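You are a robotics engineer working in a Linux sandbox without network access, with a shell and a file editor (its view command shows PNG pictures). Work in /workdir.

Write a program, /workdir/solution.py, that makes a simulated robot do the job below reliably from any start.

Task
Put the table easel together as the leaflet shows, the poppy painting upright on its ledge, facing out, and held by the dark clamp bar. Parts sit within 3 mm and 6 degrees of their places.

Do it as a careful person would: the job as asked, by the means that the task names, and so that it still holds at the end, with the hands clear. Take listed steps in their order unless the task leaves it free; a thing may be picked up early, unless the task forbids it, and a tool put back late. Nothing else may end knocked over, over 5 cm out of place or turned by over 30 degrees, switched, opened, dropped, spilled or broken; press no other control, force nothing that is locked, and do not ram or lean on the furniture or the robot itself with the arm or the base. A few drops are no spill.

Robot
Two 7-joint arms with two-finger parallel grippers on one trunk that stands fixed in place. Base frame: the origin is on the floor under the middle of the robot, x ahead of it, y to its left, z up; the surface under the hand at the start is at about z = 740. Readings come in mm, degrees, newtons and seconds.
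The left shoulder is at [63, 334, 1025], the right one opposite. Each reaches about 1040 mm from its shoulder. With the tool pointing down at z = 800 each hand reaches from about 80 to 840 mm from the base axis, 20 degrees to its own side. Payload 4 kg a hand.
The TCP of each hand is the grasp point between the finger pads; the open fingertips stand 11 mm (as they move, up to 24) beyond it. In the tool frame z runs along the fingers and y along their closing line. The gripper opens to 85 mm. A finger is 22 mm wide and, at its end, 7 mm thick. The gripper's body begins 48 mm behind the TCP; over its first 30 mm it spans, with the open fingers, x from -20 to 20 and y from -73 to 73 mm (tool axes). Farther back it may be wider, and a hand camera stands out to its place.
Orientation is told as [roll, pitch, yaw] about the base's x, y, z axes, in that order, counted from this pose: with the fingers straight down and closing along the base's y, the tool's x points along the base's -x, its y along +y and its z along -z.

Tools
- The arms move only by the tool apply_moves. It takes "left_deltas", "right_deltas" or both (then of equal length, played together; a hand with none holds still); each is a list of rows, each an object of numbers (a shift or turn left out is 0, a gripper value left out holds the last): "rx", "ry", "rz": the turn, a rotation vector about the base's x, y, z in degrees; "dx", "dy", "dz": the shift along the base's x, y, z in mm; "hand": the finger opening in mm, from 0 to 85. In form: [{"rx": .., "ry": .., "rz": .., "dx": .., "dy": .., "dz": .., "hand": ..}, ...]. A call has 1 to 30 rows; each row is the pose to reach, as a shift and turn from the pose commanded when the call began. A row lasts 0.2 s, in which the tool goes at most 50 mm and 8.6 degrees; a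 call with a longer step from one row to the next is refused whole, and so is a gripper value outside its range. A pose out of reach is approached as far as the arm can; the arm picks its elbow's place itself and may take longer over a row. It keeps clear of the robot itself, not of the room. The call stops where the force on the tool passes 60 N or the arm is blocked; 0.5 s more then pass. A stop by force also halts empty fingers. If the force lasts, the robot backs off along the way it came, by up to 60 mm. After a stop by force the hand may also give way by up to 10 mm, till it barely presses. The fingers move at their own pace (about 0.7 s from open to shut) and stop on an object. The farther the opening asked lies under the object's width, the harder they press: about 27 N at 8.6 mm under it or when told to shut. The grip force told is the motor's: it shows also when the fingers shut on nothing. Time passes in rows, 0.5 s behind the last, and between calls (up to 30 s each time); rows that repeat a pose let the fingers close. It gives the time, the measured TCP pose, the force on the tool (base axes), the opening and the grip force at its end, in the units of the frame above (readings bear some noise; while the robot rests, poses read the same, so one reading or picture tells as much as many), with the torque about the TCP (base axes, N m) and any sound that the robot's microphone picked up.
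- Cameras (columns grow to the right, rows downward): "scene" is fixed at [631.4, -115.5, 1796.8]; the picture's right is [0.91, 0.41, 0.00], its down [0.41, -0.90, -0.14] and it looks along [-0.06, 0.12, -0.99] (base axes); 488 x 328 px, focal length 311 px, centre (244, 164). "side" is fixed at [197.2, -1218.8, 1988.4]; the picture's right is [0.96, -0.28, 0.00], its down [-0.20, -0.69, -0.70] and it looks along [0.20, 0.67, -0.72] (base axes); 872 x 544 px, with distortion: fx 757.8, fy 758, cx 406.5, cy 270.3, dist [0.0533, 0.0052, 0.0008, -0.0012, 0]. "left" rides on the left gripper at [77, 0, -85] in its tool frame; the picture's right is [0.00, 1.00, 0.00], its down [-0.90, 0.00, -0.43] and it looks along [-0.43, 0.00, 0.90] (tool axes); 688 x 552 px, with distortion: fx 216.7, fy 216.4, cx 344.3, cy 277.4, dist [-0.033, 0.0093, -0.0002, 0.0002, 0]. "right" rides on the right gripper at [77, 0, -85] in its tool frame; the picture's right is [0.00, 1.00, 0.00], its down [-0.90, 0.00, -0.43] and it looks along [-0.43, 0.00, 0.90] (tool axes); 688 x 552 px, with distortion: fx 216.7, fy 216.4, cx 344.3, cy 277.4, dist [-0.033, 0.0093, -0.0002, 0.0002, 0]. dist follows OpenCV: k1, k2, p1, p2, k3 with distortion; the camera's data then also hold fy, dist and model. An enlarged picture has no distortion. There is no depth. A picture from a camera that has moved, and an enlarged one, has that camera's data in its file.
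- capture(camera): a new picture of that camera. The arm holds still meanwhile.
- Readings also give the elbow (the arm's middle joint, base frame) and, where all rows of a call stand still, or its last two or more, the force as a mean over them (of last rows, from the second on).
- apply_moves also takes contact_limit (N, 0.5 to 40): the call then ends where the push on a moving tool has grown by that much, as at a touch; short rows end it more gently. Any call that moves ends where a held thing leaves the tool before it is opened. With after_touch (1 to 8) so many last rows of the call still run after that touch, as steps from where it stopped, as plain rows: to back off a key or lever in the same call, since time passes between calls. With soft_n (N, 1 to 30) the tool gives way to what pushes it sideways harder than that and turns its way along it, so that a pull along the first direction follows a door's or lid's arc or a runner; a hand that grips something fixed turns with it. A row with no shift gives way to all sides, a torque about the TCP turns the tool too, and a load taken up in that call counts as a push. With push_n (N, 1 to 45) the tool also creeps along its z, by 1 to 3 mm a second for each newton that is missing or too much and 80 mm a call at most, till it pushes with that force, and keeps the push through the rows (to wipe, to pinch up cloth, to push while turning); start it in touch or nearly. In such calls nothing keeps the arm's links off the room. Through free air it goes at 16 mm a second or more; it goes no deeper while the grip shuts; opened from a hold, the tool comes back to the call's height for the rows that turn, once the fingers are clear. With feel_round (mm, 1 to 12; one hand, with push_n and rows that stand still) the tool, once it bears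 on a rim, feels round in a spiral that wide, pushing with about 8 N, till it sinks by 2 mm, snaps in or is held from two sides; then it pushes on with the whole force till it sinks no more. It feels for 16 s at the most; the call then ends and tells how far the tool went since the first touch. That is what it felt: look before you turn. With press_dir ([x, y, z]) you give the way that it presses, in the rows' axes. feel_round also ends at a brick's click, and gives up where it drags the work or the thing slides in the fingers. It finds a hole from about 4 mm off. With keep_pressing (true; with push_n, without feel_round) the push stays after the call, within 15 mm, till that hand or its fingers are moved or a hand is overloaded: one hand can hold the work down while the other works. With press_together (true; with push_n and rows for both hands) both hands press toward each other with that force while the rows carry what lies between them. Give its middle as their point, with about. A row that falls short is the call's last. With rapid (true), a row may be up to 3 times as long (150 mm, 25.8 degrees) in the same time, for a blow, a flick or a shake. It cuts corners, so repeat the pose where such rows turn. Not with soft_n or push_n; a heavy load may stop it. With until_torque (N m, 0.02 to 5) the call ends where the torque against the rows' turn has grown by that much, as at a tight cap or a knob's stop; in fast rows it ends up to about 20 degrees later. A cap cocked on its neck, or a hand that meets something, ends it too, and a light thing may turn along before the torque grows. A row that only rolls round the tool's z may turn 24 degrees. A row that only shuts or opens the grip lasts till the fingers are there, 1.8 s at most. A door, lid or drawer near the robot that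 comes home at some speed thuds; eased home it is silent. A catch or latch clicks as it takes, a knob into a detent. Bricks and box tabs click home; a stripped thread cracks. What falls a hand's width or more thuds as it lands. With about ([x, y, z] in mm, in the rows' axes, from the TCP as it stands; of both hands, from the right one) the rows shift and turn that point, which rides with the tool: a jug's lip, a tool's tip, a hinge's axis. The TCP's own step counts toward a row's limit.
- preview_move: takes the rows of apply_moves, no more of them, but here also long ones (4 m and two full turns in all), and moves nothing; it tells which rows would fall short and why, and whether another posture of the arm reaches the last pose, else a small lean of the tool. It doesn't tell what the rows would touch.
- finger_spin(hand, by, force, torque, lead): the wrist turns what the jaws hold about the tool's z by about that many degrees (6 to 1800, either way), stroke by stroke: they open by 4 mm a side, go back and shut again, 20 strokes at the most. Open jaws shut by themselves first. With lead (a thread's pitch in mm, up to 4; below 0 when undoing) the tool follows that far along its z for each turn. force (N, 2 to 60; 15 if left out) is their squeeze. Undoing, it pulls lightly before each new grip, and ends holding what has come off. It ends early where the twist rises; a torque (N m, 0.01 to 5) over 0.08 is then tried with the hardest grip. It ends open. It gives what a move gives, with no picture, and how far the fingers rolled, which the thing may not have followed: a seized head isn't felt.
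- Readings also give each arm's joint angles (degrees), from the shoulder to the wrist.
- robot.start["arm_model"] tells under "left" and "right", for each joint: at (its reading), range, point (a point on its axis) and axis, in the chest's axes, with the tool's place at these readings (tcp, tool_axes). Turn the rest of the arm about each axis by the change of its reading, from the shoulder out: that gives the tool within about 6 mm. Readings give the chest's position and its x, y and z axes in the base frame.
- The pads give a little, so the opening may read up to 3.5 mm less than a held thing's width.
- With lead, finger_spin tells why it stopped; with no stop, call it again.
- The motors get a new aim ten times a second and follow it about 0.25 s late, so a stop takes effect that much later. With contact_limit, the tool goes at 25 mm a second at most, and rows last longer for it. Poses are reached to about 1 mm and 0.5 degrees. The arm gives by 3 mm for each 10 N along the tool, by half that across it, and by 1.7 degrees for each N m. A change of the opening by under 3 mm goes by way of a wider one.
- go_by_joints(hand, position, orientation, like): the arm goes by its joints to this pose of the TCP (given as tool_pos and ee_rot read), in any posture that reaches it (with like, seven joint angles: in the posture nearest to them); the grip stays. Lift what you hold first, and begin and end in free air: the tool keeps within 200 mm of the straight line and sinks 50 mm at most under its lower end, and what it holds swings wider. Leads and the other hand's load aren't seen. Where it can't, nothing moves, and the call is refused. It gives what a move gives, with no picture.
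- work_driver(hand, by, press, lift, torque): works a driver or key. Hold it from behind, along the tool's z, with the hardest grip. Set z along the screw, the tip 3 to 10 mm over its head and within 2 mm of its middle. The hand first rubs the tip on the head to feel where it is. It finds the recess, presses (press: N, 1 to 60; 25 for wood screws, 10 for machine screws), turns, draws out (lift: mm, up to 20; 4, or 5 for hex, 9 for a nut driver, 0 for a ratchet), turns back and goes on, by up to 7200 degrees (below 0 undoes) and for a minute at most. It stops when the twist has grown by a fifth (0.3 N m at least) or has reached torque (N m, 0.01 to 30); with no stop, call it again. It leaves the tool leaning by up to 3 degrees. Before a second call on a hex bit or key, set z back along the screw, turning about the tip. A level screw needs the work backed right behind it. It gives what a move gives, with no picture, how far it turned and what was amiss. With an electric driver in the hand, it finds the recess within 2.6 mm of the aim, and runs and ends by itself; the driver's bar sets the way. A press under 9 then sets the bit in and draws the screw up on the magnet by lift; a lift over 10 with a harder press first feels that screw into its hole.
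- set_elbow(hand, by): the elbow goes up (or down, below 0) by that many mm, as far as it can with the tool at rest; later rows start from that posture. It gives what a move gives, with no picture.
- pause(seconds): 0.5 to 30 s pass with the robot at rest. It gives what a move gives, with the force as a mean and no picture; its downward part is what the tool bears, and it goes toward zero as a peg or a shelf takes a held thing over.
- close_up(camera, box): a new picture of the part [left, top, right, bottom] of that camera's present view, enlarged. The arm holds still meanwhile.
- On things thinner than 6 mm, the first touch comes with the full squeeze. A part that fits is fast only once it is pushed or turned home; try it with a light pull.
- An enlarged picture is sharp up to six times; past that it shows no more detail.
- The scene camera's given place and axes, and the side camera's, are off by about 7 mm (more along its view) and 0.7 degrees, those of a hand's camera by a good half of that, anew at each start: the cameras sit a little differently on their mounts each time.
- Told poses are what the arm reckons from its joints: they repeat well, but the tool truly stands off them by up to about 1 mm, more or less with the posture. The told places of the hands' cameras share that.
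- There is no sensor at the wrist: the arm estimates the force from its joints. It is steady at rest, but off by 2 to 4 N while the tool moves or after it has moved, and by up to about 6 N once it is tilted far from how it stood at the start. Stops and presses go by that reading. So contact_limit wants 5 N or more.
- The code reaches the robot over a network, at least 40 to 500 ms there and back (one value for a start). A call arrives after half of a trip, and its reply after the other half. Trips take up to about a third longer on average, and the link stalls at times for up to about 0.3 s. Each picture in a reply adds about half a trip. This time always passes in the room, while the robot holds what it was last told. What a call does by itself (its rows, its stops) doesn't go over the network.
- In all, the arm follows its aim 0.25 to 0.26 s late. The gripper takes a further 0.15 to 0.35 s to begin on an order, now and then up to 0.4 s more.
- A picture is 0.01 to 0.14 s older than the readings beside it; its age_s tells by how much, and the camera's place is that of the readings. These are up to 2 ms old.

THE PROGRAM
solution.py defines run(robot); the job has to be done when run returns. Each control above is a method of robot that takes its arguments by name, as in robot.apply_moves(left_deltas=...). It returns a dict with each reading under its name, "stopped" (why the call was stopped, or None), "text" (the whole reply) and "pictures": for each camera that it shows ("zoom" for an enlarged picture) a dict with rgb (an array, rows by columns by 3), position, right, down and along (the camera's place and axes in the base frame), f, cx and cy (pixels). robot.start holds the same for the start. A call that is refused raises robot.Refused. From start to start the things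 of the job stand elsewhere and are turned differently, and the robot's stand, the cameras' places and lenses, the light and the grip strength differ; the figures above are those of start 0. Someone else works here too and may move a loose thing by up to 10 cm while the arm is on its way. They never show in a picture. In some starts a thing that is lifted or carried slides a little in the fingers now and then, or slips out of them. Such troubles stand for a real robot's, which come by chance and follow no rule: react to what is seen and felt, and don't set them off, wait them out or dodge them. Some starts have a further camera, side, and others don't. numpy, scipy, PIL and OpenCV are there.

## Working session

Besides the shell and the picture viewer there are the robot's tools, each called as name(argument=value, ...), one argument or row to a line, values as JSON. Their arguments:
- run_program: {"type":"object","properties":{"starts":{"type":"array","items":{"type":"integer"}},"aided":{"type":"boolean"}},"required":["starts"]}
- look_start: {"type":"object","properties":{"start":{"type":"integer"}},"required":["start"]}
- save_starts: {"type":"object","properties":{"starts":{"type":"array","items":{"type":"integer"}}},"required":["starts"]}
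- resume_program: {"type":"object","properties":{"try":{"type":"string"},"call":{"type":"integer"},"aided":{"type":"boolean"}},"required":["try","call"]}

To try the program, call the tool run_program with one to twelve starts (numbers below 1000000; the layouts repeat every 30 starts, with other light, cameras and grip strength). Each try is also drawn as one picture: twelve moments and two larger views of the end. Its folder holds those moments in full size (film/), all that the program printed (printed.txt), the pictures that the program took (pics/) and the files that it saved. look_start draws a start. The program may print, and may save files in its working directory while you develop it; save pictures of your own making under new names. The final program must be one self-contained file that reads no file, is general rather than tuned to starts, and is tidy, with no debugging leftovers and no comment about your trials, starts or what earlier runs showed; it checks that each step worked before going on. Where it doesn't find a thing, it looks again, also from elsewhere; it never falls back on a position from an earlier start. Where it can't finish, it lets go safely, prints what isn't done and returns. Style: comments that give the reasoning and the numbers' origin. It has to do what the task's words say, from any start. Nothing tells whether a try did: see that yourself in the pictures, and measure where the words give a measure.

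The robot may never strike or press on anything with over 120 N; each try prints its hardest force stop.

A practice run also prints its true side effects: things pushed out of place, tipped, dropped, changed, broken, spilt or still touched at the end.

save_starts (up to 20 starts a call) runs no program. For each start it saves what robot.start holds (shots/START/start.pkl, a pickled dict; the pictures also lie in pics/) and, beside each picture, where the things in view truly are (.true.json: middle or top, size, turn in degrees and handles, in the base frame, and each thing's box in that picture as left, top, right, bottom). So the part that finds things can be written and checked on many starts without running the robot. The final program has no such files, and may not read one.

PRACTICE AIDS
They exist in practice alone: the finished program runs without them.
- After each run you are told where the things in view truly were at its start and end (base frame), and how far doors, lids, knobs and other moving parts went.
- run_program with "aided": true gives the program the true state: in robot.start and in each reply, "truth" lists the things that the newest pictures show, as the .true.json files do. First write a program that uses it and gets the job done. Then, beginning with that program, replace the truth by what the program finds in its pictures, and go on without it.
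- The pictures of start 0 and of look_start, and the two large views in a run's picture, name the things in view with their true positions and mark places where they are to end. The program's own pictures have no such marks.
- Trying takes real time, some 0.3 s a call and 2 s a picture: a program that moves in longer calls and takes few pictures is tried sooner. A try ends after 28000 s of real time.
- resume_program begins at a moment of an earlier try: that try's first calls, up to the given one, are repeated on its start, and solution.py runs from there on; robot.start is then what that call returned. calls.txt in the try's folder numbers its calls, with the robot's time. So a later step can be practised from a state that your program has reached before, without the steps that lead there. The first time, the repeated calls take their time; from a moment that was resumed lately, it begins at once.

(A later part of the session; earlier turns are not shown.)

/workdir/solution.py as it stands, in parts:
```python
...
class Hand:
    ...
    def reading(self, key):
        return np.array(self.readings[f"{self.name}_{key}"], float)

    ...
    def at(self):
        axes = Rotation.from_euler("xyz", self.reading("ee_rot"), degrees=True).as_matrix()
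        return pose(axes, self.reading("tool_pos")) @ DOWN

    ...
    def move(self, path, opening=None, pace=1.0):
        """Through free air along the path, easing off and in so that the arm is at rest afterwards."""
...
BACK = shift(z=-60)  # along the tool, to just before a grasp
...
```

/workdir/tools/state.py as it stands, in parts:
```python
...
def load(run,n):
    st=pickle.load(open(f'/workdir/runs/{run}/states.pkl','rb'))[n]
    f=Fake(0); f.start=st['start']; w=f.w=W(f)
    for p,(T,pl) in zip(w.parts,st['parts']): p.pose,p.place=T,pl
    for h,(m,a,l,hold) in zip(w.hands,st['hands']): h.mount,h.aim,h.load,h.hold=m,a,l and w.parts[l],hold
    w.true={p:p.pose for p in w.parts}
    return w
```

View /workdir/v/ends_063.png

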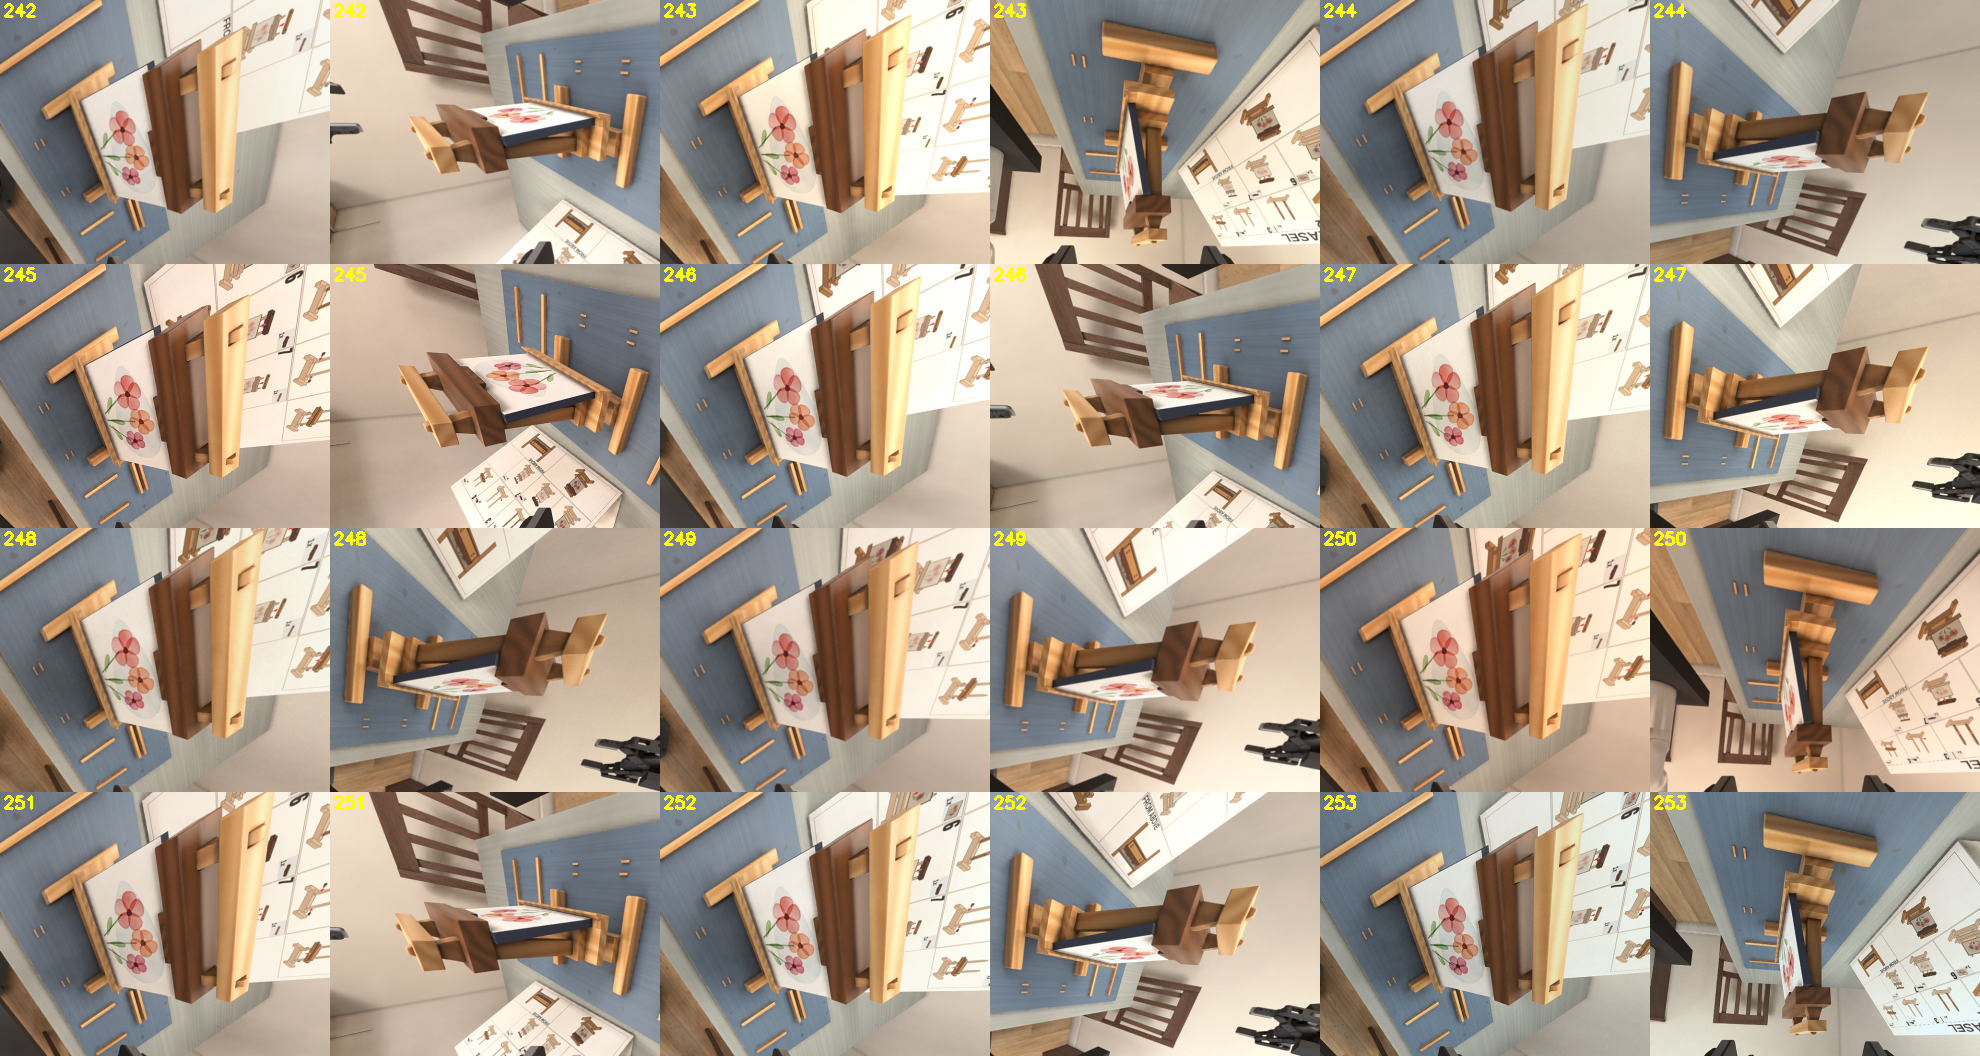

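run_program(
  starts=[254,255,256,257,258,259,70001,123457,345678,500003,777775,999989],
)

```text
start 254: the program ran to its end; ended at 691 s after 378 calls; force stops 0; side effects: none; picture: runs/064_start254/film.png
truly, at the start (base frame, mm): easel post middle [420.0, 219.0, 763.0], turned 86.0 degrees; easel peg middle [415.0, 16.0, 755.0], turned -164.0 degrees; easel post middle [420.0, -289.0, 763.0], turned 94.0 degrees; easel peg middle [415.0, -86.0, 755.0], turned -164.0 degrees; easel ledge middle [520.0, 248.0, 770.0], turned 89.0 degrees; poppy painting middle [565.0, -275.0, 808.0], turned -90.0 degrees; dark clamp bar middle [613.0, 274.0, 763.0], turned 81.0 degrees; easel top rail middle [488.0, -348.0, 763.0], turned -102.0 degrees; easel base middle [525.0, -35.0, 767.0], turned -90.0 degrees; table easel drawing board middle [520.0, -35.0, 751.0], turned -90.0 degrees
truly, at the end (base frame, mm): easel post middle [524.0, 25.0, 881.0], turned 90.0 degrees; easel peg middle [525.0, 34.0, 813.0], turned 167.0 degrees; easel post middle [523.0, -95.0, 881.0], turned 90.0 degrees; easel peg middle [524.0, -103.0, 813.0], turned 12.0 degrees; easel ledge middle [508.0, -35.0, 834.0], turned -90.0 degrees; poppy painting middle [498.0, -35.0, 893.0], turned -90.0 degrees; dark clamp bar middle [516.0, -35.0, 960.0], turned -90.0 degrees; easel top rail middle [522.0, -35.0, 999.0], turned 89.0 degrees
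The ledge: it had to be set down otherwise first.
The easel is together and has been checked.

start 255: the program ran to its end; ended at 833 s after 441 calls; force stops 0; side effects: none; picture: runs/064_start255/film.png
truly, at the start (base frame, mm): easel post middle [320.0, 219.0, 763.0], turned 95.0 degrees; easel peg middle [315.0, 16.0, 755.0], turned -164.0 degrees; easel post middle [320.0, -289.0, 763.0], turned 86.0 degrees; easel peg middle [315.0, -86.0, 755.0], turned -164.0 degrees; easel ledge middle [378.0, 262.0, 770.0], turned -93.0 degrees; poppy painting middle [465.0, -275.0, 808.0], turned -90.0 degrees; dark clamp bar middle [472.0, 239.0, 763.0], turned 89.0 degrees; easel top rail middle [380.0, -285.0, 763.0], turned -90.0 degrees; easel base middle [425.0, -35.0, 767.0], turned -90.0 degrees; table easel drawing board middle [420.0, -35.0, 751.0], turned -90.0 degrees; table easel leaflet middle [688.0, -150.0, 873.0], turned -89.0 degrees
truly, at the end (base frame, mm): easel post middle [424.0, 27.0, 881.0], turned 90.0 degrees; easel peg middle [425.0, 35.0, 813.0], turned 176.0 degrees; easel post middle [424.0, -93.0, 881.0], turned 90.0 degrees; easel peg middle [425.0, -102.0, 813.0], turned 13.0 degrees; easel ledge middle [409.0, -33.0, 833.0], turned -90.0 degrees; poppy painting middle [398.0, -32.0, 893.0], turned -90.0 degrees; dark clamp bar middle [416.0, -33.0, 960.0], turned -90.0 degrees; easel top rail middle [422.0, -33.0, 999.0], turned 90.0 degrees; table easel leaflet middle [688.0, -150.0, 873.0], turned -89.0 degrees
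The left post: it had to be set down otherwise first.
The left post: it catches on an edge.
The easel is together and has been checked.

start 256: the program ran to its end; ended at 805 s after 391 calls; force stops 0; side effects: none; picture: runs/064_start256/film.png
truly, at the start (base frame, mm): easel post middle [320.0, 319.0, 763.0], turned 81.0 degrees; easel peg middle [315.0, 116.0, 755.0], turned -164.0 degrees; easel post middle [320.0, -189.0, 763.0], turned 98.0 degrees; easel peg middle [315.0, 14.0, 755.0], turned -164.0 degrees; easel ledge middle [392.0, 320.0, 770.0], turned -90.0 degrees; poppy painting middle [465.0, -175.0, 808.0], turned -90.0 degrees; dark clamp bar middle [560.0, 355.0, 760.0], turned 166.0 degrees; easel top rail middle [512.0, -183.0, 755.0], turned -98.0 degrees; easel base middle [425.0, 65.0, 767.0], turned -90.0 degrees; table easel drawing board middle [420.0, 65.0, 751.0], turned -90.0 degrees; table easel leaflet middle [743.0, 73.0, 873.0], turned -89.0 degrees
truly, at the end (base frame, mm): easel post middle [424.0, 125.0, 881.0], turned 90.0 degrees; easel peg middle [425.0, 132.0, 813.0], turned 166.0 degrees; easel post middle [423.0, 4.0, 881.0], turned 90.0 degrees; easel peg middle [424.0, -4.0, 813.0], turned 13.0 degrees; easel ledge middle [408.0, 65.0, 834.0], turned -90.0 degrees; poppy painting middle [397.0, 65.0, 893.0], turned -90.0 degrees; dark clamp bar middle [449.0, 335.0, 833.0], turned 159.0 degrees; easel top rail middle [512.0, -183.0, 755.0], turned -97.0 degrees; easel base middle [425.0, 64.0, 767.0], turned -90.0 degrees; table easel drawing board middle [420.0, 65.0, 751.0], turned -90.0 degrees; table easel leaflet middle [743.0, 73.0, 873.0], turned -89.0 degrees
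The ledge: the ledge isn't to be seen where it should be.
The ledge: the ledge isn't to be seen where it should be.
The clamp bar: it slipped out of the fingers.
The clamp bar: it had to be set down otherwise first.
The clamp bar: the left arm fell short.
The clamp bar: the left arm fell short.
The clamp bar: the left arm fell short.
The clamp bar: the left arm fell short.
The clamp bar: the left arm fell short.
The clamp bar: the left arm fell short.
The clamp bar: the left arm finds no way back.
The clamp bar: the left arm finds no way back.
The clamp bar: the left arm finds no way back.
The clamp bar: the left arm finds no way back.
The clamp bar: the left arm finds no way back.
The clamp bar: the left arm finds no way back.
The clamp bar: the left arm finds no way back.
Not done: clamp bar, top rail (15 tries at the clamp bar came to nothing).

start 257: the program ran to its end; ended at 680 s after 356 calls; force stops 0; side effects: none; picture: runs/064_start257/film.png
truly, at the start (base frame, mm): easel post middle [470.0, 269.0, 763.0], turned 86.0 degrees; easel peg middle [465.0, 66.0, 755.0], turned -164.0 degrees; easel post middle [470.0, -239.0, 763.0], turned 93.0 degrees; easel peg middle [465.0, -36.0, 755.0], turned -164.0 degrees; easel ledge middle [542.0, 270.0, 770.0], turned -90.0 degrees; poppy painting middle [615.0, -225.0, 808.0], turned -90.0 degrees; dark clamp bar middle [698.0, 306.0, 759.0], turned -158.0 degrees; easel top rail middle [533.0, -282.0, 762.0], turned 105.0 degrees; easel base middle [575.0, 15.0, 767.0], turned -90.0 degrees; table easel drawing board middle [570.0, 15.0, 751.0], turned -90.0 degrees; table easel leaflet middle [865.0, -60.0, 873.0], turned -82.0 degrees
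truly, at the end (base frame, mm): easel post middle [574.0, 77.0, 881.0], turned 91.0 degrees; easel peg middle [575.0, 86.0, 813.0], turned 167.0 degrees; easel post middle [575.0, -43.0, 881.0], turned 91.0 degrees; easel peg middle [576.0, -52.0, 813.0], turned 14.0 degrees; easel ledge middle [559.0, 17.0, 833.0], turned -89.0 degrees; poppy painting middle [549.0, 17.0, 893.0], turned -89.0 degrees; dark clamp bar middle [567.0, 16.0, 960.0], turned -90.0 degrees; easel top rail middle [573.0, 17.0, 999.0], turned 90.0 degrees
The easel is together and has been checked.

start 258: the program ran to its end; ended at 616 s after 348 calls; force stops 0; side effects: none; picture: runs/064_start258/film.png
truly, at the start (base frame, mm): easel post middle [370.0, 319.0, 763.0], turned 88.0 degrees; easel peg middle [365.0, 116.0, 755.0], turned -164.0 degrees; easel post middle [370.0, -189.0, 763.0], turned 92.0 degrees; easel peg middle [365.0, 14.0, 755.0], turned -164.0 degrees; easel ledge middle [442.0, 320.0, 770.0], turned -90.0 degrees; poppy painting middle [515.0, -175.0, 808.0], turned -90.0 degrees; dark clamp bar middle [564.0, 371.0, 763.0], turned 67.0 degrees; easel top rail middle [478.0, -157.0, 755.0], turned 93.0 degrees; easel base middle [475.0, 65.0, 767.0], turned -90.0 degrees; table easel drawing board middle [470.0, 65.0, 751.0], turned -90.0 degrees; table easel leaflet middle [784.0, 45.0, 873.0], turned -91.0 degrees
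truly, at the end (base frame, mm): easel post middle [474.0, 123.0, 881.0], turned 90.0 degrees; easel peg middle [475.0, 132.0, 813.0], turned 169.0 degrees; easel post middle [475.0, 3.0, 881.0], turned 90.0 degrees; easel peg middle [476.0, -5.0, 813.0], turned 15.0 degrees; easel ledge middle [460.0, 63.0, 834.0], turned -90.0 degrees; poppy painting middle [449.0, 63.0, 893.0], turned -90.0 degrees; dark clamp bar middle [467.0, 62.0, 960.0], turned -90.0 degrees; easel top rail middle [473.0, 62.0, 999.0], turned -90.0 degrees
The easel is together and has been checked.

start 259: the program ran to its end; ended at 620 s after 350 calls; force stops 0; side effects: none; picture: runs/064_start259/film.png
truly, at the start (base frame, mm): easel post middle [470.0, 219.0, 763.0], turned 86.0 degrees; easel peg middle [465.0, 16.0, 755.0], turned -164.0 degrees; easel post middle [470.0, -289.0, 763.0], turned 93.0 degrees; easel peg middle [465.0, -86.0, 755.0], turned -164.0 degrees; easel ledge middle [542.0, 220.0, 770.0], turned -90.0 degrees; poppy painting middle [615.0, -275.0, 808.0], turned -90.0 degrees; dark clamp bar middle [696.0, 172.0, 759.0], turned 94.0 degrees; easel top rail middle [550.0, -267.0, 763.0], turned -91.0 degrees; easel base middle [575.0, -35.0, 767.0], turned -90.0 degrees; table easel drawing board middle [570.0, -35.0, 751.0], turned -90.0 degrees
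truly, at the end (base frame, mm): easel post middle [573.0, 26.0, 881.0], turned 90.0 degrees; easel peg middle [574.0, 34.0, 813.0], turned 166.0 degrees; easel post middle [574.0, -94.0, 881.0], turned 90.0 degrees; easel peg middle [575.0, -103.0, 813.0], turned 13.0 degrees; easel ledge middle [559.0, -34.0, 834.0], turned -90.0 degrees; poppy painting middle [548.0, -33.0, 893.0], turned -90.0 degrees; dark clamp bar middle [566.0, -34.0, 960.0], turned -90.0 degrees; easel top rail middle [572.0, -33.0, 999.0], turned -90.0 degrees
The easel is together and has been checked.

start 70001: the program ran to its end; ended at 761 s after 351 calls; force stops 0; side effects: none; picture: runs/064_start70001/film.png
truly, at the start (base frame, mm): easel post middle [320.0, 219.0, 763.0], turned 86.0 degrees; easel peg middle [315.0, 16.0, 755.0], turned -164.0 degrees; easel post middle [320.0, -289.0, 763.0], turned 94.0 degrees; easel peg middle [315.0, -86.0, 755.0], turned -164.0 degrees; easel ledge middle [392.0, 220.0, 770.0], turned -90.0 degrees; poppy painting middle [465.0, -275.0, 808.0], turned -90.0 degrees; dark clamp bar middle [556.0, 232.0, 759.0], turned 6.0 degrees; easel top rail middle [376.0, -348.0, 763.0], turned 98.0 degrees; easel base middle [425.0, -35.0, 767.0], turned -90.0 degrees; table easel drawing board middle [420.0, -35.0, 751.0], turned -90.0 degrees; table easel leaflet middle [693.0, -97.0, 873.0], turned -87.0 degrees
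truly, at the end (base frame, mm): easel post middle [423.0, 28.0, 881.0], turned 90.0 degrees; easel peg middle [424.0, 37.0, 813.0], turned 167.0 degrees; easel post middle [423.0, -93.0, 881.0], turned 90.0 degrees; easel peg middle [424.0, -101.0, 813.0], turned 14.0 degrees; easel ledge middle [408.0, -33.0, 834.0], turned -90.0 degrees; poppy painting middle [397.0, -32.0, 893.0], turned -90.0 degrees; dark clamp bar middle [416.0, -33.0, 960.0], turned -90.0 degrees; easel top rail middle [422.0, -33.0, 999.0], turned -90.0 degrees
The easel is together and has been checked.

start 123457: the program ran to its end; ended at 796 s after 374 calls; force stops 0; side effects: none; picture: runs/064_start123457/film.png
truly, at the start (base frame, mm): easel post middle [420.0, 369.0, 763.0], turned 87.0 degrees; easel peg middle [415.0, 166.0, 755.0], turned -164.0 degrees; easel post middle [420.0, -139.0, 763.0], turned 92.0 degrees; easel peg middle [415.0, 64.0, 755.0], turned -164.0 degrees; easel ledge middle [492.0, 370.0, 770.0], turned -90.0 degrees; poppy painting middle [565.0, -125.0, 808.0], turned -90.0 degrees; dark clamp bar middle [630.0, 394.0, 760.0], turned 65.0 degrees; easel top rail middle [507.0, -139.0, 760.0], turned -105.0 degrees; easel base middle [525.0, 115.0, 767.0], turned -90.0 degrees; table easel drawing board middle [520.0, 115.0, 751.0], turned -90.0 degrees
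truly, at the end (base frame, mm): easel post middle [525.0, 175.0, 881.0], turned 90.0 degrees; easel peg middle [526.0, 184.0, 813.0], turned 168.0 degrees; easel post middle [524.0, 55.0, 881.0], turned 90.0 degrees; easel peg middle [525.0, 46.0, 813.0], turned 13.0 degrees; easel ledge middle [509.0, 115.0, 833.0], turned -90.0 degrees; poppy painting middle [499.0, 115.0, 893.0], turned -90.0 degrees; dark clamp bar middle [517.0, 114.0, 960.0], turned -90.0 degrees; easel top rail middle [523.0, 114.0, 999.0], turned -90.0 degrees; easel base middle [526.0, 115.0, 767.0], turned -90.0 degrees
The painting: it slipped out of the fingers.
The easel is together and has been checked.

start 345678: the program ran to its end; ended at 674 s after 376 calls; force stops 0; side effects: none; picture: runs/064_start345678/film.png
truly, at the start (base frame, mm): easel post middle [370.0, 319.0, 763.0], turned 88.0 degrees; easel peg middle [365.0, 116.0, 755.0], turned -164.0 degrees; easel post middle [370.0, -189.0, 763.0], turned 92.0 degrees; easel peg middle [365.0, 14.0, 755.0], turned -164.0 degrees; easel ledge middle [442.0, 320.0, 770.0], turned -90.0 degrees; poppy painting middle [515.0, -175.0, 808.0], turned -90.0 degrees; dark clamp bar middle [563.0, 371.0, 763.0], turned 67.0 degrees; easel top rail middle [478.0, -157.0, 755.0], turned 93.0 degrees; easel base middle [475.0, 65.0, 767.0], turned -90.0 degrees; table easel drawing board middle [470.0, 65.0, 751.0], turned -90.0 degrees
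truly, at the end (base frame, mm): easel post middle [473.0, 125.0, 881.0], turned 90.0 degrees; easel peg middle [474.0, 134.0, 813.0], turned 166.0 degrees; easel post middle [473.0, 5.0, 881.0], turned 90.0 degrees; easel peg middle [474.0, -4.0, 813.0], turned 13.0 degrees; easel ledge middle [458.0, 65.0, 834.0], turned -90.0 degrees; poppy painting middle [447.0, 64.0, 893.0], turned -90.0 degrees; dark clamp bar middle [466.0, 65.0, 960.0], turned -90.0 degrees; easel top rail middle [471.0, 65.0, 999.0], turned 90.0 degrees
The clamp bar: it no longer lies where it was seen.
The top rail: it slipped out of the fingers.
The easel is together and has been checked.

start 500003: the program ran to its end; ended at 1003 s after 522 calls; force stops 0; side effects: none; picture: runs/064_start500003/film.png
truly, at the start (base frame, mm): easel post middle [420.0, 369.0, 763.0], turned 86.0 degrees; easel peg middle [415.0, 166.0, 755.0], turned -164.0 degrees; easel post middle [420.0, -139.0, 763.0], turned 94.0 degrees; easel peg middle [415.0, 64.0, 755.0], turned -164.0 degrees; easel ledge middle [492.0, 370.0, 770.0], turned -90.0 degrees; poppy painting middle [565.0, -125.0, 808.0], turned -90.0 degrees; dark clamp bar middle [638.0, 450.0, 763.0], turned 133.0 degrees; easel top rail middle [352.0, -151.0, 747.0], turned 87.0 degrees; easel base middle [525.0, 115.0, 767.0], turned -90.0 degrees; table easel drawing board middle [520.0, 115.0, 751.0], turned -90.0 degrees
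truly, at the end (base frame, mm): easel post middle [524.0, 177.0, 881.0], turned 90.0 degrees; easel peg middle [525.0, 185.0, 813.0], turned 166.0 degrees; easel post middle [524.0, 56.0, 881.0], turned 90.0 degrees; easel peg middle [525.0, 47.0, 813.0], turned 12.0 degrees; easel ledge middle [509.0, 117.0, 833.0], turned -90.0 degrees; poppy painting middle [498.0, 117.0, 893.0], turned -90.0 degrees; dark clamp bar middle [517.0, 117.0, 960.0], turned -90.0 degrees; easel top rail middle [522.0, 117.0, 999.0], turned 90.0 degrees; easel base middle [526.0, 116.0, 767.0], turned -90.0 degrees
The painting: it slipped out of the fingers.
The clamp bar: it slipped out of the fingers.
The clamp bar: it lies the other way up.
The clamp bar: it had to be set down otherwise first.
The clamp bar: it had to be set down otherwise first.
The clamp bar: the fingers shut to 47 mm, not 44.
The clamp bar: the fingers shut to 47 mm, not 44.
The clamp bar: it had to be set down otherwise first.
The clamp bar: it had to be set down otherwise first.
The easel is together and has been checked.

start 777775: the program ran to its end; ended at 685 s after 352 calls; force stops 0; side effects: none; picture: runs/064_start777775/film.png
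truly, at the start (base frame, mm): easel post middle [320.0, 319.0, 763.0], turned 87.0 degrees; easel peg middle [315.0, 116.0, 755.0], turned -164.0 degrees; easel post middle [320.0, -189.0, 763.0], turned 92.0 degrees; easel peg middle [315.0, 14.0, 755.0], turned -164.0 degrees; easel ledge middle [392.0, 320.0, 770.0], turned -90.0 degrees; poppy painting middle [465.0, -175.0, 808.0], turned -90.0 degrees; dark clamp bar middle [525.0, 305.0, 761.0], turned 121.0 degrees; easel top rail middle [414.0, -223.0, 759.0], turned -87.0 degrees; easel base middle [425.0, 65.0, 767.0], turned -90.0 degrees; table easel drawing board middle [420.0, 65.0, 751.0], turned -90.0 degrees; table easel leaflet middle [735.0, 108.0, 873.0], turned -84.0 degrees
truly, at the end (base frame, mm): easel post middle [424.0, 123.0, 881.0], turned 90.0 degrees; easel peg middle [425.0, 132.0, 813.0], turned 168.0 degrees; easel post middle [424.0, 3.0, 881.0], turned 90.0 degrees; easel peg middle [425.0, -5.0, 813.0], turned 14.0 degrees; easel ledge middle [409.0, 63.0, 834.0], turned -90.0 degrees; poppy painting middle [398.0, 64.0, 893.0], turned -90.0 degrees; dark clamp bar middle [417.0, 63.0, 960.0], turned -90.0 degrees; easel top rail middle [422.0, 63.0, 999.0], turned -91.0 degrees
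The easel is together and has been checked.

start 999989: the program ran to its end; ended at 743 s after 373 calls; force stops 0; side effects: none; picture: runs/064_start999989/film.png
truly, at the start (base frame, mm): easel post middle [370.0, 269.0, 763.0], turned 85.0 degrees; easel peg middle [365.0, 66.0, 755.0], turned -164.0 degrees; easel post middle [370.0, -239.0, 763.0], turned 94.0 degrees; easel peg middle [365.0, -36.0, 755.0], turned -164.0 degrees; easel ledge middle [455.0, 338.0, 770.0], turned 88.0 degrees; poppy painting middle [515.0, -225.0, 808.0], turned -90.0 degrees; dark clamp bar middle [591.0, 233.0, 759.0], turned 95.0 degrees; easel top rail middle [430.0, -235.0, 763.0], turned -90.0 degrees; easel base middle [475.0, 15.0, 767.0], turned -90.0 degrees; table easel drawing board middle [470.0, 15.0, 751.0], turned -90.0 degrees; table easel leaflet middle [787.0, 24.0, 873.0], turned -102.0 degrees
truly, at the end (base frame, mm): easel post middle [473.0, 76.0, 881.0], turned 90.0 degrees; easel peg middle [475.0, 85.0, 813.0], turned 167.0 degrees; easel post middle [473.0, -44.0, 881.0], turned 90.0 degrees; easel peg middle [475.0, -53.0, 813.0], turned 14.0 degrees; easel ledge middle [458.0, 16.0, 834.0], turned -90.0 degrees; poppy painting middle [448.0, 16.0, 893.0], turned -90.0 degrees; dark clamp bar middle [466.0, 15.0, 960.0], turned -90.0 degrees; easel top rail middle [472.0, 15.0, 999.0], turned 90.0 degrees
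The left post: it slipped out of the fingers.
The easel is together and has been checked.
```

View /workdir/runs/064_start256/film.png

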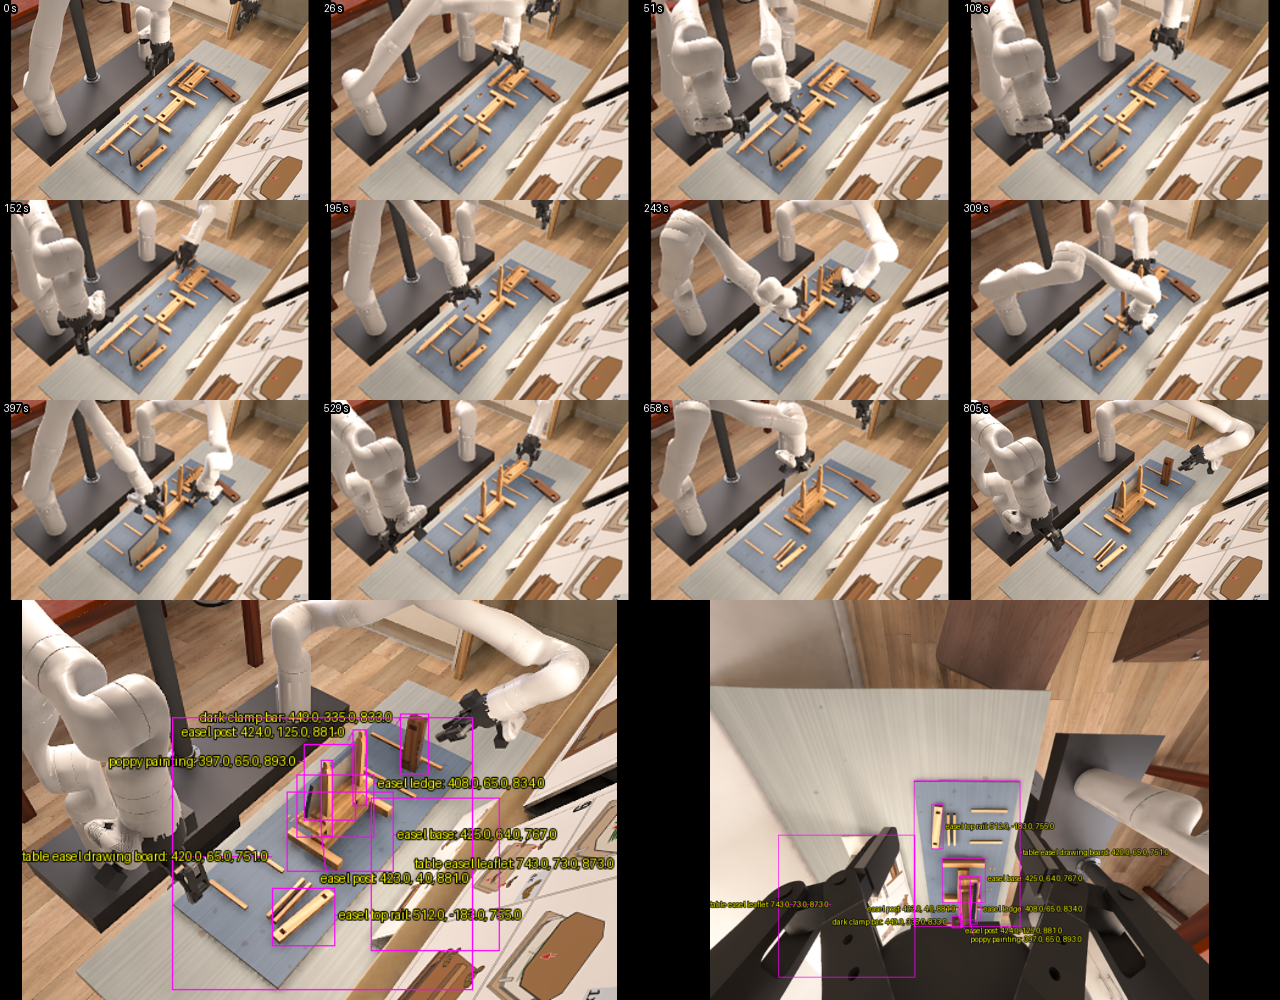

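```bash
cd /workdir && ls runs/064_start256; tail -n 75 runs/064_start256/calls.txt | cut -c1-220; ls runs/064_start256/pics | tail -12; cat tools/build.py; cat src/dev_rec.py
```

```text
calls.txt
film
film.png
pics
printed.txt
solution.py
317 650.8 s apply_moves
318 651.2 s preview_move
319 657.9 s apply_moves
320 658.4 s preview_move
321 662.5 s apply_moves
322 662.7 s close_up
323 663.0 s close_up
324 663.4 s close_up
325 667.1 s apply_moves
326 667.3 s close_up
327 667.7 s close_up
328 668.0 s close_up
329 670.8 s apply_moves
330 672.3 s apply_moves
331 673.7 s apply_moves
332 675.0 s apply_moves
333 676.4 s apply_moves
334 676.6 s close_up
335 676.9 s close_up
336 677.2 s close_up
337 681.9 s apply_moves
338 684.2 s apply_moves
339 686.5 s apply_moves
340 686.7 s close_up
341 687.0 s close_up
342 688.0 s preview_move
343 692.2 s apply_moves
344 694.3 s apply_moves
345 697.1 s preview_move
346 699.8 s apply_moves
347 700.0 s close_up
348 701.6 s apply_moves
349 704.4 s apply_moves
350 706.1 s apply_moves
351 708.4 s apply_moves
352 708.9 s preview_move
353 711.9 s apply_moves
354 713.6 s apply_moves
355 715.9 s apply_moves
356 717.0 s apply_moves
357 717.5 s preview_move
358 721.8 s apply_moves
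359 722.0 s close_up
360 722.5 s preview_move
361 724.7 s apply_moves
362 725.0 s close_up
363 736.4 s preview_move
364 739.1 s apply_moves
365 741.4 s apply_moves
366 758.8 s go_by_joints
367 759.7 s preview_move
368 762.8 s apply_moves
369 763.0 s close_up
370 764.7 s apply_moves
371 767.6 s apply_moves
372 769.5 s apply_moves
373 771.8 s apply_moves
374 772.1 s preview_move
375 778.9 s apply_moves
376 782.4 s apply_moves
377 785.1 s apply_moves
378 786.8 s apply_moves
379 789.1 s apply_moves
380 790.4 s apply_moves
381 791.5 s apply_moves
382 793.2 s apply_moves
383 794.4 s apply_moves
384 795.7 s apply_moves
385 797.0 s apply_moves
386 798.7 s apply_moves
387 799.8 s apply_moves
388 801.1 s apply_moves
389 802.2 s apply_moves
390 804.0 s apply_moves
391 805.1 s apply_moves
382_zoom.json
382_zoom.png
383_zoom.json
383_zoom.png
390_zoom.json
390_zoom.png
402_zoom.json
402_zoom.png
405_zoom.json
405_zoom.png
413_zoom.json
413_zoom.png
import sys,glob,re,os
# [STOP=title] build.py [final | dev [run call]]
src=''.join(open(f).read() for f in sorted(glob.glob('/workdir/src/[a-z]_*.py')))
if len(sys.argv)>1 and sys.argv[1]=='final':
    src=''.join(l for l in src.splitlines(True) if '#DEV' not in l).rstrip()+'\n'
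else:
    res=(glob.glob(f'/workdir/runs/{sys.argv[2]}*')[0],int(sys.argv[3])) if len(sys.argv)>3 else None
    if os.environ.get('EXTRA'): src+=open(os.environ['EXTRA']).read().replace('GREM_NAMES',os.environ.get('GREM','{}'))
    src+=f'\nRESUME={res!r}\nSTOP={os.environ.get("STOP")!r}\n'+open('/workdir/src/dev_rec.py').read()
if __name__=='__main__':
    compile(src,'solution.py','exec'); open('/workdir/solution.py','w').write(src)
import pickle, time, os, sys, traceback
np.set_printoptions(precision=2, suppress=True, linewidth=220)
class DEV:
    draw = None
    last = None
    @staticmethod
    def fitted(views, guesses, others, sightings, H):
        DEV.last = (views, guesses, others, sightings, H, [v.camera for v in views], [v.jitter for v in views])
    @staticmethod
    def show(tag):
        if DEV.draw: DEV.draw(tag)
    @staticmethod
    def compare(part, seen=None, tag=''):
        if part.pose is None: print(tag, part.name, 'NOT FOUND'); return
        T = seen.pose if seen else part.pose
        c = apply(T, part.shape.middle)
        cands = [t for t in (DEV.rec.truth or []) if t['name'].endswith(part.name)]
        t = min(cands, key=lambda t: np.linalg.norm(c - t['centre']), default=None)
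        print(tag, part.name, c, rotvec(T[:3, :3]), seen and (round(float(seen.support), 2), int(seen.samples)), 'err', t and c - t['centre'])
    @staticmethod
    def scene(views, bench):
        if DEV.draw:
            DEV.last = (views, [Guess(s, T, 0, 0) for s, T in bench.things()], [], [Sighting(T, 0, 0) for s, T in bench.things()], None, [v.camera for v in views], None)
            DEV.draw('scene')
def log(*a, **k): print(*a, **k)
class Rec:
    def __init__(s, robot, old=None):
        s.robot = robot; s.Refused = robot.Refused; s.old = old
        s.start = old['calls'][0][2] if old else robot.start
        s.n = 0; s.states = {}; s.state = old['state'] if old else None; s.h = 'left'
        if RESUME and not old:
            s.state = pickle.load(open(RESUME[0] + '/states.pkl', 'rb'))[RESUME[1]]
            s.start = {**s.state['start'], **{k: v for k, v in s.start.items() if k not in ('pictures', 'arm_model')}}
        if s.state: s.n = s.state['n']; s.states[s.n] = s.state
        s.calls = [('start', {}, s.start)]; s.truth = s.start.get('truth')
        DEV.rec = s
    def __getattr__(s, name):
        def call(**kw):
            if s.old:
                if len(s.calls) >= len(s.old['calls']): raise SystemExit('log ends')
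                n0, kw0, r = s.old['calls'][len(s.calls)]
                if n0 != name: raise SystemExit(f'replay differs at {s.n+1}: {n0} / {name}')
            else:
                try: r = getattr(s.robot, name)(**kw)
                except s.Refused as e: r = str(e)
            s.calls.append((name, kw, r))
            if isinstance(r, str): print('   REFUSED', name, r); raise s.Refused(r)
            s.n += 1
            s.truth = r.get('truth') or s.truth
            if 'fall short' in r.get('text', '') and name == 'preview_move': print('   PREVIEW', r['text'][:200])
            if 'clock' in r:
                h = kw.get('hand') or ('left' if 'left_deltas' in kw else 'right' if 'right_deltas' in kw else s.h); s.h = h
                extra = [l for l in r['text'].split('\n') if not l.startswith(('left_', 'right_', 'chest', 'clock', 'left joints', 'right joints'))]
                print(f'   #{s.n} t={r["clock"]} {h[0]}', name[:5], r[h+'_tool_pos'], r[h+'_ee_rot'], 'F', r[h+'_contact_force'], 'o', r[h+'_opening'], r[h+'_gripper_force'], 'J', [int(a) for a in r[h+'_joint angles']], {k: v for k, v in kw.items() if k in ('contact_limit', 'push_n', 'soft_n')} or '', *extra)
            return r
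        return call
def _checkpoint(w):
    start = {**DEV.rec.start, **w.hands[0].readings, 'pictures': {k: DEV.rec.start['pictures'][k] for k in ('left', 'right')}}
    DEV.rec.states[DEV.rec.n] = dict(n=DEV.rec.n, start=start, parts=[(None if p.pose is None else p.pose.copy(), p.place) for p in w.parts],
        hands=[(h.mount, h.aim, h.load and w.parts.index(h.load), h.hold) for h in w.hands])
    print('CHECKPOINT', DEV.rec.n, 'cpu', round(time.process_time()))
_survey, _put_in = Work.survey, Work.put_in
def _dev_survey(w):
    st = DEV.rec.state
    if not st:
        _survey(w); _checkpoint(w); return
    for p, (T, f) in zip(w.parts, st['parts']): p.pose, p.place = T, (f if np.ndim(f) else inv(st["parts"][1][0]) @ T if f else None)
    for h, (m, a, l, hold) in zip(w.hands, st['hands']): h.mount, h.aim, h.load, h.hold = m, a, l and w.parts[l], hold
def _dev_put_in(w, step, **k):
    _put_in(w, step, **k); _checkpoint(w)
    if STOP and step.title.startswith(STOP): raise SystemExit
Work.survey, Work.put_in = _dev_survey, _dev_put_in
_recover, _pick = Work.recover, Work.pick
def _dev_recover(w, *a, **k):
    _recover(w, *a, **k); _checkpoint(w)
def _dev_pick(w, step):
    try: return _pick(w, step)
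    except Setback as e:
        if 'no way to take' in str(e) and hasattr(DEV.rec, 'calls'):
            DEV.noway = getattr(DEV, 'noway', 0) + 1
            if DEV.noway > 1: raise SystemExit('The end: no way to take it')
        raise
Work.recover, Work.pick = _dev_recover, _dev_pick
_run = run
def run(robot):
    offline = 'offline' in vars(type(robot))
    rec = Rec(robot, robot.offline if offline else None)
    t0 = time.time()
    real = sys.stdout
    if not offline: sys.stdout = open('dev.txt', 'w')
    try: _run(rec)
    except SystemExit as e: print(e)
    except Exception: traceback.print_exc(file=sys.stdout)
    finally:
        print('cpu', round(time.process_time()), 'real', round(time.time() - t0))
        if not offline:
            for name, data in (('log.pkl', dict(calls=rec.calls, state=rec.state)), ('states.pkl', rec.states)):
                with open(name, 'wb') as f: pickle.dump(data, f)
            sys.stdout.close(); sys.stdout = real
            print(''.join(l for l in open('dev.txt') if l.startswith(('The ', 'cpu', 'Not', 'Trace')))[-500:])
```

```bash
cd /workdir && python3 tools/build.py dev
```

```text
(no output)
```

run_program(
  starts=[256,500003,255],
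  aided=true,
)

```text
start 256: the program ran to its end; ended at 804 s after 401 calls; force stops 0; side effects: none; picture: runs/065_start256/film.png
truly, at the start (base frame, mm): easel post middle [320.0, 319.0, 763.0], turned 81.0 degrees; easel peg middle [315.0, 116.0, 755.0], turned -164.0 degrees; easel post middle [320.0, -189.0, 763.0], turned 98.0 degrees; easel peg middle [315.0, 14.0, 755.0], turned -164.0 degrees; easel ledge middle [392.0, 320.0, 770.0], turned -90.0 degrees; poppy painting middle [465.0, -175.0, 808.0], turned -90.0 degrees; dark clamp bar middle [560.0, 355.0, 760.0], turned 166.0 degrees; easel top rail middle [512.0, -183.0, 755.0], turned -98.0 degrees; easel base middle [425.0, 65.0, 767.0], turned -90.0 degrees; table easel drawing board middle [420.0, 65.0, 751.0], turned -90.0 degrees; table easel leaflet middle [743.0, 73.0, 873.0], turned -89.0 degrees
truly, at the end (base frame, mm): easel post middle [423.0, 124.0, 881.0], turned 90.0 degrees; easel peg middle [424.0, 132.0, 813.0], turned 167.0 degrees; easel post middle [423.0, 3.0, 881.0], turned 90.0 degrees; easel peg middle [425.0, -5.0, 813.0], turned 14.0 degrees; easel ledge middle [408.0, 64.0, 833.0], turned -90.0 degrees; poppy painting middle [397.0, 64.0, 893.0], turned -90.0 degrees; dark clamp bar middle [416.0, 63.0, 960.0], turned -90.0 degrees; easel top rail middle [422.0, 63.0, 999.0], turned 90.0 degrees
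The painting: it slipped out of the fingers.
The painting: it slipped out of the fingers.
The easel is together and has been checked.
cpu 191 real 1000

start 500003: the program ran to its end; ended at 644 s after 368 calls; force stops 0; side effects: none; picture: runs/065_start500003/film.png
truly, at the start (base frame, mm): easel post middle [420.0, 369.0, 763.0], turned 86.0 degrees; easel peg middle [415.0, 166.0, 755.0], turned -164.0 degrees; easel post middle [420.0, -139.0, 763.0], turned 94.0 degrees; easel peg middle [415.0, 64.0, 755.0], turned -164.0 degrees; easel ledge middle [492.0, 370.0, 770.0], turned -90.0 degrees; poppy painting middle [565.0, -125.0, 808.0], turned -90.0 degrees; dark clamp bar middle [638.0, 450.0, 763.0], turned 133.0 degrees; easel top rail middle [352.0, -151.0, 747.0], turned 87.0 degrees; easel base middle [525.0, 115.0, 767.0], turned -90.0 degrees; table easel drawing board middle [520.0, 115.0, 751.0], turned -90.0 degrees
truly, at the end (base frame, mm): easel post middle [524.0, 176.0, 881.0], turned 90.0 degrees; easel peg middle [526.0, 184.0, 813.0], turned 167.0 degrees; easel post middle [524.0, 55.0, 881.0], turned 90.0 degrees; easel peg middle [525.0, 47.0, 813.0], turned 14.0 degrees; easel ledge middle [509.0, 116.0, 834.0], turned -90.0 degrees; poppy painting middle [498.0, 116.0, 893.0], turned -90.0 degrees; dark clamp bar middle [517.0, 115.0, 960.0], turned -90.0 degrees; easel top rail middle [523.0, 115.0, 999.0], turned -91.0 degrees; easel base middle [526.0, 116.0, 767.0], turned -90.0 degrees
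The painting: it slipped out of the fingers.
The easel is together and has been checked.
cpu 153 real 849

start 255: the program ran to its end; ended at 731 s after 381 calls; force stops 0; side effects: none; picture: runs/065_start255/film.png
truly, at the start (base frame, mm): easel post middle [320.0, 219.0, 763.0], turned 95.0 degrees; easel peg middle [315.0, 16.0, 755.0], turned -164.0 degrees; easel post middle [320.0, -289.0, 763.0], turned 86.0 degrees; easel peg middle [315.0, -86.0, 755.0], turned -164.0 degrees; easel ledge middle [378.0, 262.0, 770.0], turned -93.0 degrees; poppy painting middle [465.0, -275.0, 808.0], turned -90.0 degrees; dark clamp bar middle [472.0, 239.0, 763.0], turned 89.0 degrees; easel top rail middle [380.0, -285.0, 763.0], turned -90.0 degrees; easel base middle [425.0, -35.0, 767.0], turned -90.0 degrees; table easel drawing board middle [420.0, -35.0, 751.0], turned -90.0 degrees; table easel leaflet middle [688.0, -150.0, 873.0], turned -89.0 degrees
truly, at the end (base frame, mm): easel post middle [424.0, 26.0, 881.0], turned 90.0 degrees; easel peg middle [425.0, 34.0, 813.0], turned 167.0 degrees; easel post middle [424.0, -94.0, 881.0], turned 90.0 degrees; easel peg middle [425.0, -103.0, 813.0], turned 12.0 degrees; easel ledge middle [409.0, -34.0, 834.0], turned -90.0 degrees; poppy painting middle [398.0, -34.0, 893.0], turned -90.0 degrees; dark clamp bar middle [417.0, -34.0, 960.0], turned -90.0 degrees; easel top rail middle [422.0, -34.0, 999.0], turned 90.0 degrees; table easel leaflet middle [688.0, -150.0, 873.0], turned -89.0 degrees
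The left post: it had to be set down otherwise first.
The easel is together and has been checked.
cpu 153 real 922
```

```bash
cd /workdir && cat > /tmp/probe.py <<'EOF'

import pickle
np.set_printoptions(precision=1, suppress=True, linewidth=200)
def run(robot):
    st = pickle.load(open('/workdir/runs/065_start256/states.pkl', 'rb'))
    s = st[min(st)]
    readings = {**s['start'], **{k: v for k, v in robot.start.items() if k not in ('pictures', 'arm_model')}}
    out = [dict(readings)]
    h = Hand(robot, readings, 'left')
    def show(tag):
        print(tag, h.at[:3, 3], 'z', h.at[:3, 2].round(2).tolist(), h.joints, h.reading('contact_force'), h.opening, h.reading('gripper_force'))
        print('   ', [l for l in readings['text'].split('\n') if not l.startswith(('left_', 'right_', 'chest', 'clock'))])
        out.append({k: v for k, v in readings.items() if k != 'pictures'})
    show('start'); print(h.chain.low, h.chain.high)
    for i in range(7):
        try: h.move([h.aim @ BACK], pace=0.4)
        except Setback as e: print(e)
        show('back')
    pickle.dump(out, open('probe.pkl', 'wb'))
EOF
cat final_062.py /tmp/probe.py > solution.py
```

```text
(no output)
```

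resume_program(
  try="064_start256",
  call=378,
  aided=true,
)

```text
start 256: the program ran to its end; ended at 805 s after 12 calls; force stops 0; side effects: none; picture: runs/066_start256/film.png
truly, at the start (base frame, mm): easel post middle [320.0, 319.0, 763.0], turned 81.0 degrees; easel peg middle [315.0, 116.0, 755.0], turned -164.0 degrees; easel post middle [320.0, -189.0, 763.0], turned 98.0 degrees; easel peg middle [315.0, 14.0, 755.0], turned -164.0 degrees; easel ledge middle [392.0, 320.0, 770.0], turned -90.0 degrees; poppy painting middle [465.0, -175.0, 808.0], turned -90.0 degrees; dark clamp bar middle [560.0, 355.0, 760.0], turned 166.0 degrees; easel top rail middle [512.0, -183.0, 755.0], turned -98.0 degrees; easel base middle [425.0, 65.0, 767.0], turned -90.0 degrees; table easel drawing board middle [420.0, 65.0, 751.0], turned -90.0 degrees; table easel leaflet middle [743.0, 73.0, 873.0], turned -89.0 degrees
truly, at the end (base frame, mm): easel post middle [424.0, 125.0, 881.0], turned 90.0 degrees; easel peg middle [425.0, 132.0, 813.0], turned 166.0 degrees; easel post middle [423.0, 4.0, 881.0], turned 90.0 degrees; easel peg middle [424.0, -4.0, 813.0], turned 13.0 degrees; easel ledge middle [408.0, 65.0, 834.0], turned -90.0 degrees; poppy painting middle [397.0, 65.0, 893.0], turned -90.0 degrees; dark clamp bar middle [449.0, 335.0, 833.0], turned 159.0 degrees; easel top rail middle [512.0, -183.0, 755.0], turned -97.0 degrees; easel base middle [425.0, 64.0, 767.0], turned -90.0 degrees; table easel leaflet middle [743.0, 73.0, 873.0], turned -89.0 degrees; table easel drawing board middle [420.0, 65.0, 751.0], turned -90.0 degrees
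start [462.8 338.  847.7] z [-0.7, -0.09, -0.71] [[ -2.1  58.8   2.6  65.2  -4.1 101.   -1.3]] [ 4.6 -0.5  1.5] 38.3 0.1
    ["left joints allow a turn about the tool's z of: [220.0, -210.0]"]
[-175. -126. -175.    2. -175. -117. -175.] [175. 126. 175. 145. 175. 117. 175.]
back [505.6 342.9 890. ] z [-0.7, -0.09, -0.71] [[ -2.5  61.8   2.9  49.6  -4.3 113.6  -1.8]] [ 3.5 -2.   0.7] 38.3 0.0
    ["left joints allow a turn about the tool's z of: [200.0, -190.0]"]
the left arm fell short
back [497.3 343.8 886. ] z [-0.65, -0.09, -0.75] [[ -0.5  57.6   8.2  57.3  -7.5 106.8   0.4]] [ 4.3 -0.9  0.1] 38.3 0.0
    ["left joints allow a turn about the tool's z of: [210.0, -200.0]"]
the left arm fell short
back [524.6 347.  915.4] z [-0.65, -0.09, -0.75] [[ -6.5  60.6  -7.6  45.4   1.8 115.2  -7.1]] [ 5.1 -2.3  2.3] 38.3 0.0
    ["left joints allow a turn about the tool's z of: [190.0, -180.0]"]
the left arm fell short
back [499.6 342.9 888.7] z [-0.64, -0.09, -0.77] [[ -6.   57.   -5.3  57.5   0.1 105.4  -5.8]] [ 3.9 -0.9  1.6] 38.3 0.1
    ["left joints allow a turn about the tool's z of: [210.0, -200.0]"]
back [536.1 349.1 933.2] z [-0.63, -0.09, -0.77] [[ -4.1  59.7   0.5  42.1  -3.3 117.3  -3.3]] [ 3.2 -0.5  0.4] 38.3 0.1
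    ['left hand out of reach, approached as far as the arm can: row 1 (row 1: joint 6 at its end (1 is at the shoulder); short by 5.0 mm and 2.0 degrees)', "left joints allow a turn about the tool's z of: [190.0, -170.0]"]
the left arm fell short
back [498.2 343.3 888.8] z [-0.62, -0.09, -0.78] [[ -5.1  55.3  -2.6  59.9  -1.5 103.2  -4.2]] [ 3.8 -1.5  1.3] 38.3 0.2
    ["left joints allow a turn about the tool's z of: [210.0, -200.0]"]
back [535.1 348.4 935.6] z [-0.61, -0.09, -0.78] [[ -4.9  58.7  -2.2  43.4  -1.8 116.1  -4.4]] [ 2.8 -1.2  1.7] 38.3 0.1
    ["left joints allow a turn about the tool's z of: [190.0, -180.0]"]
```

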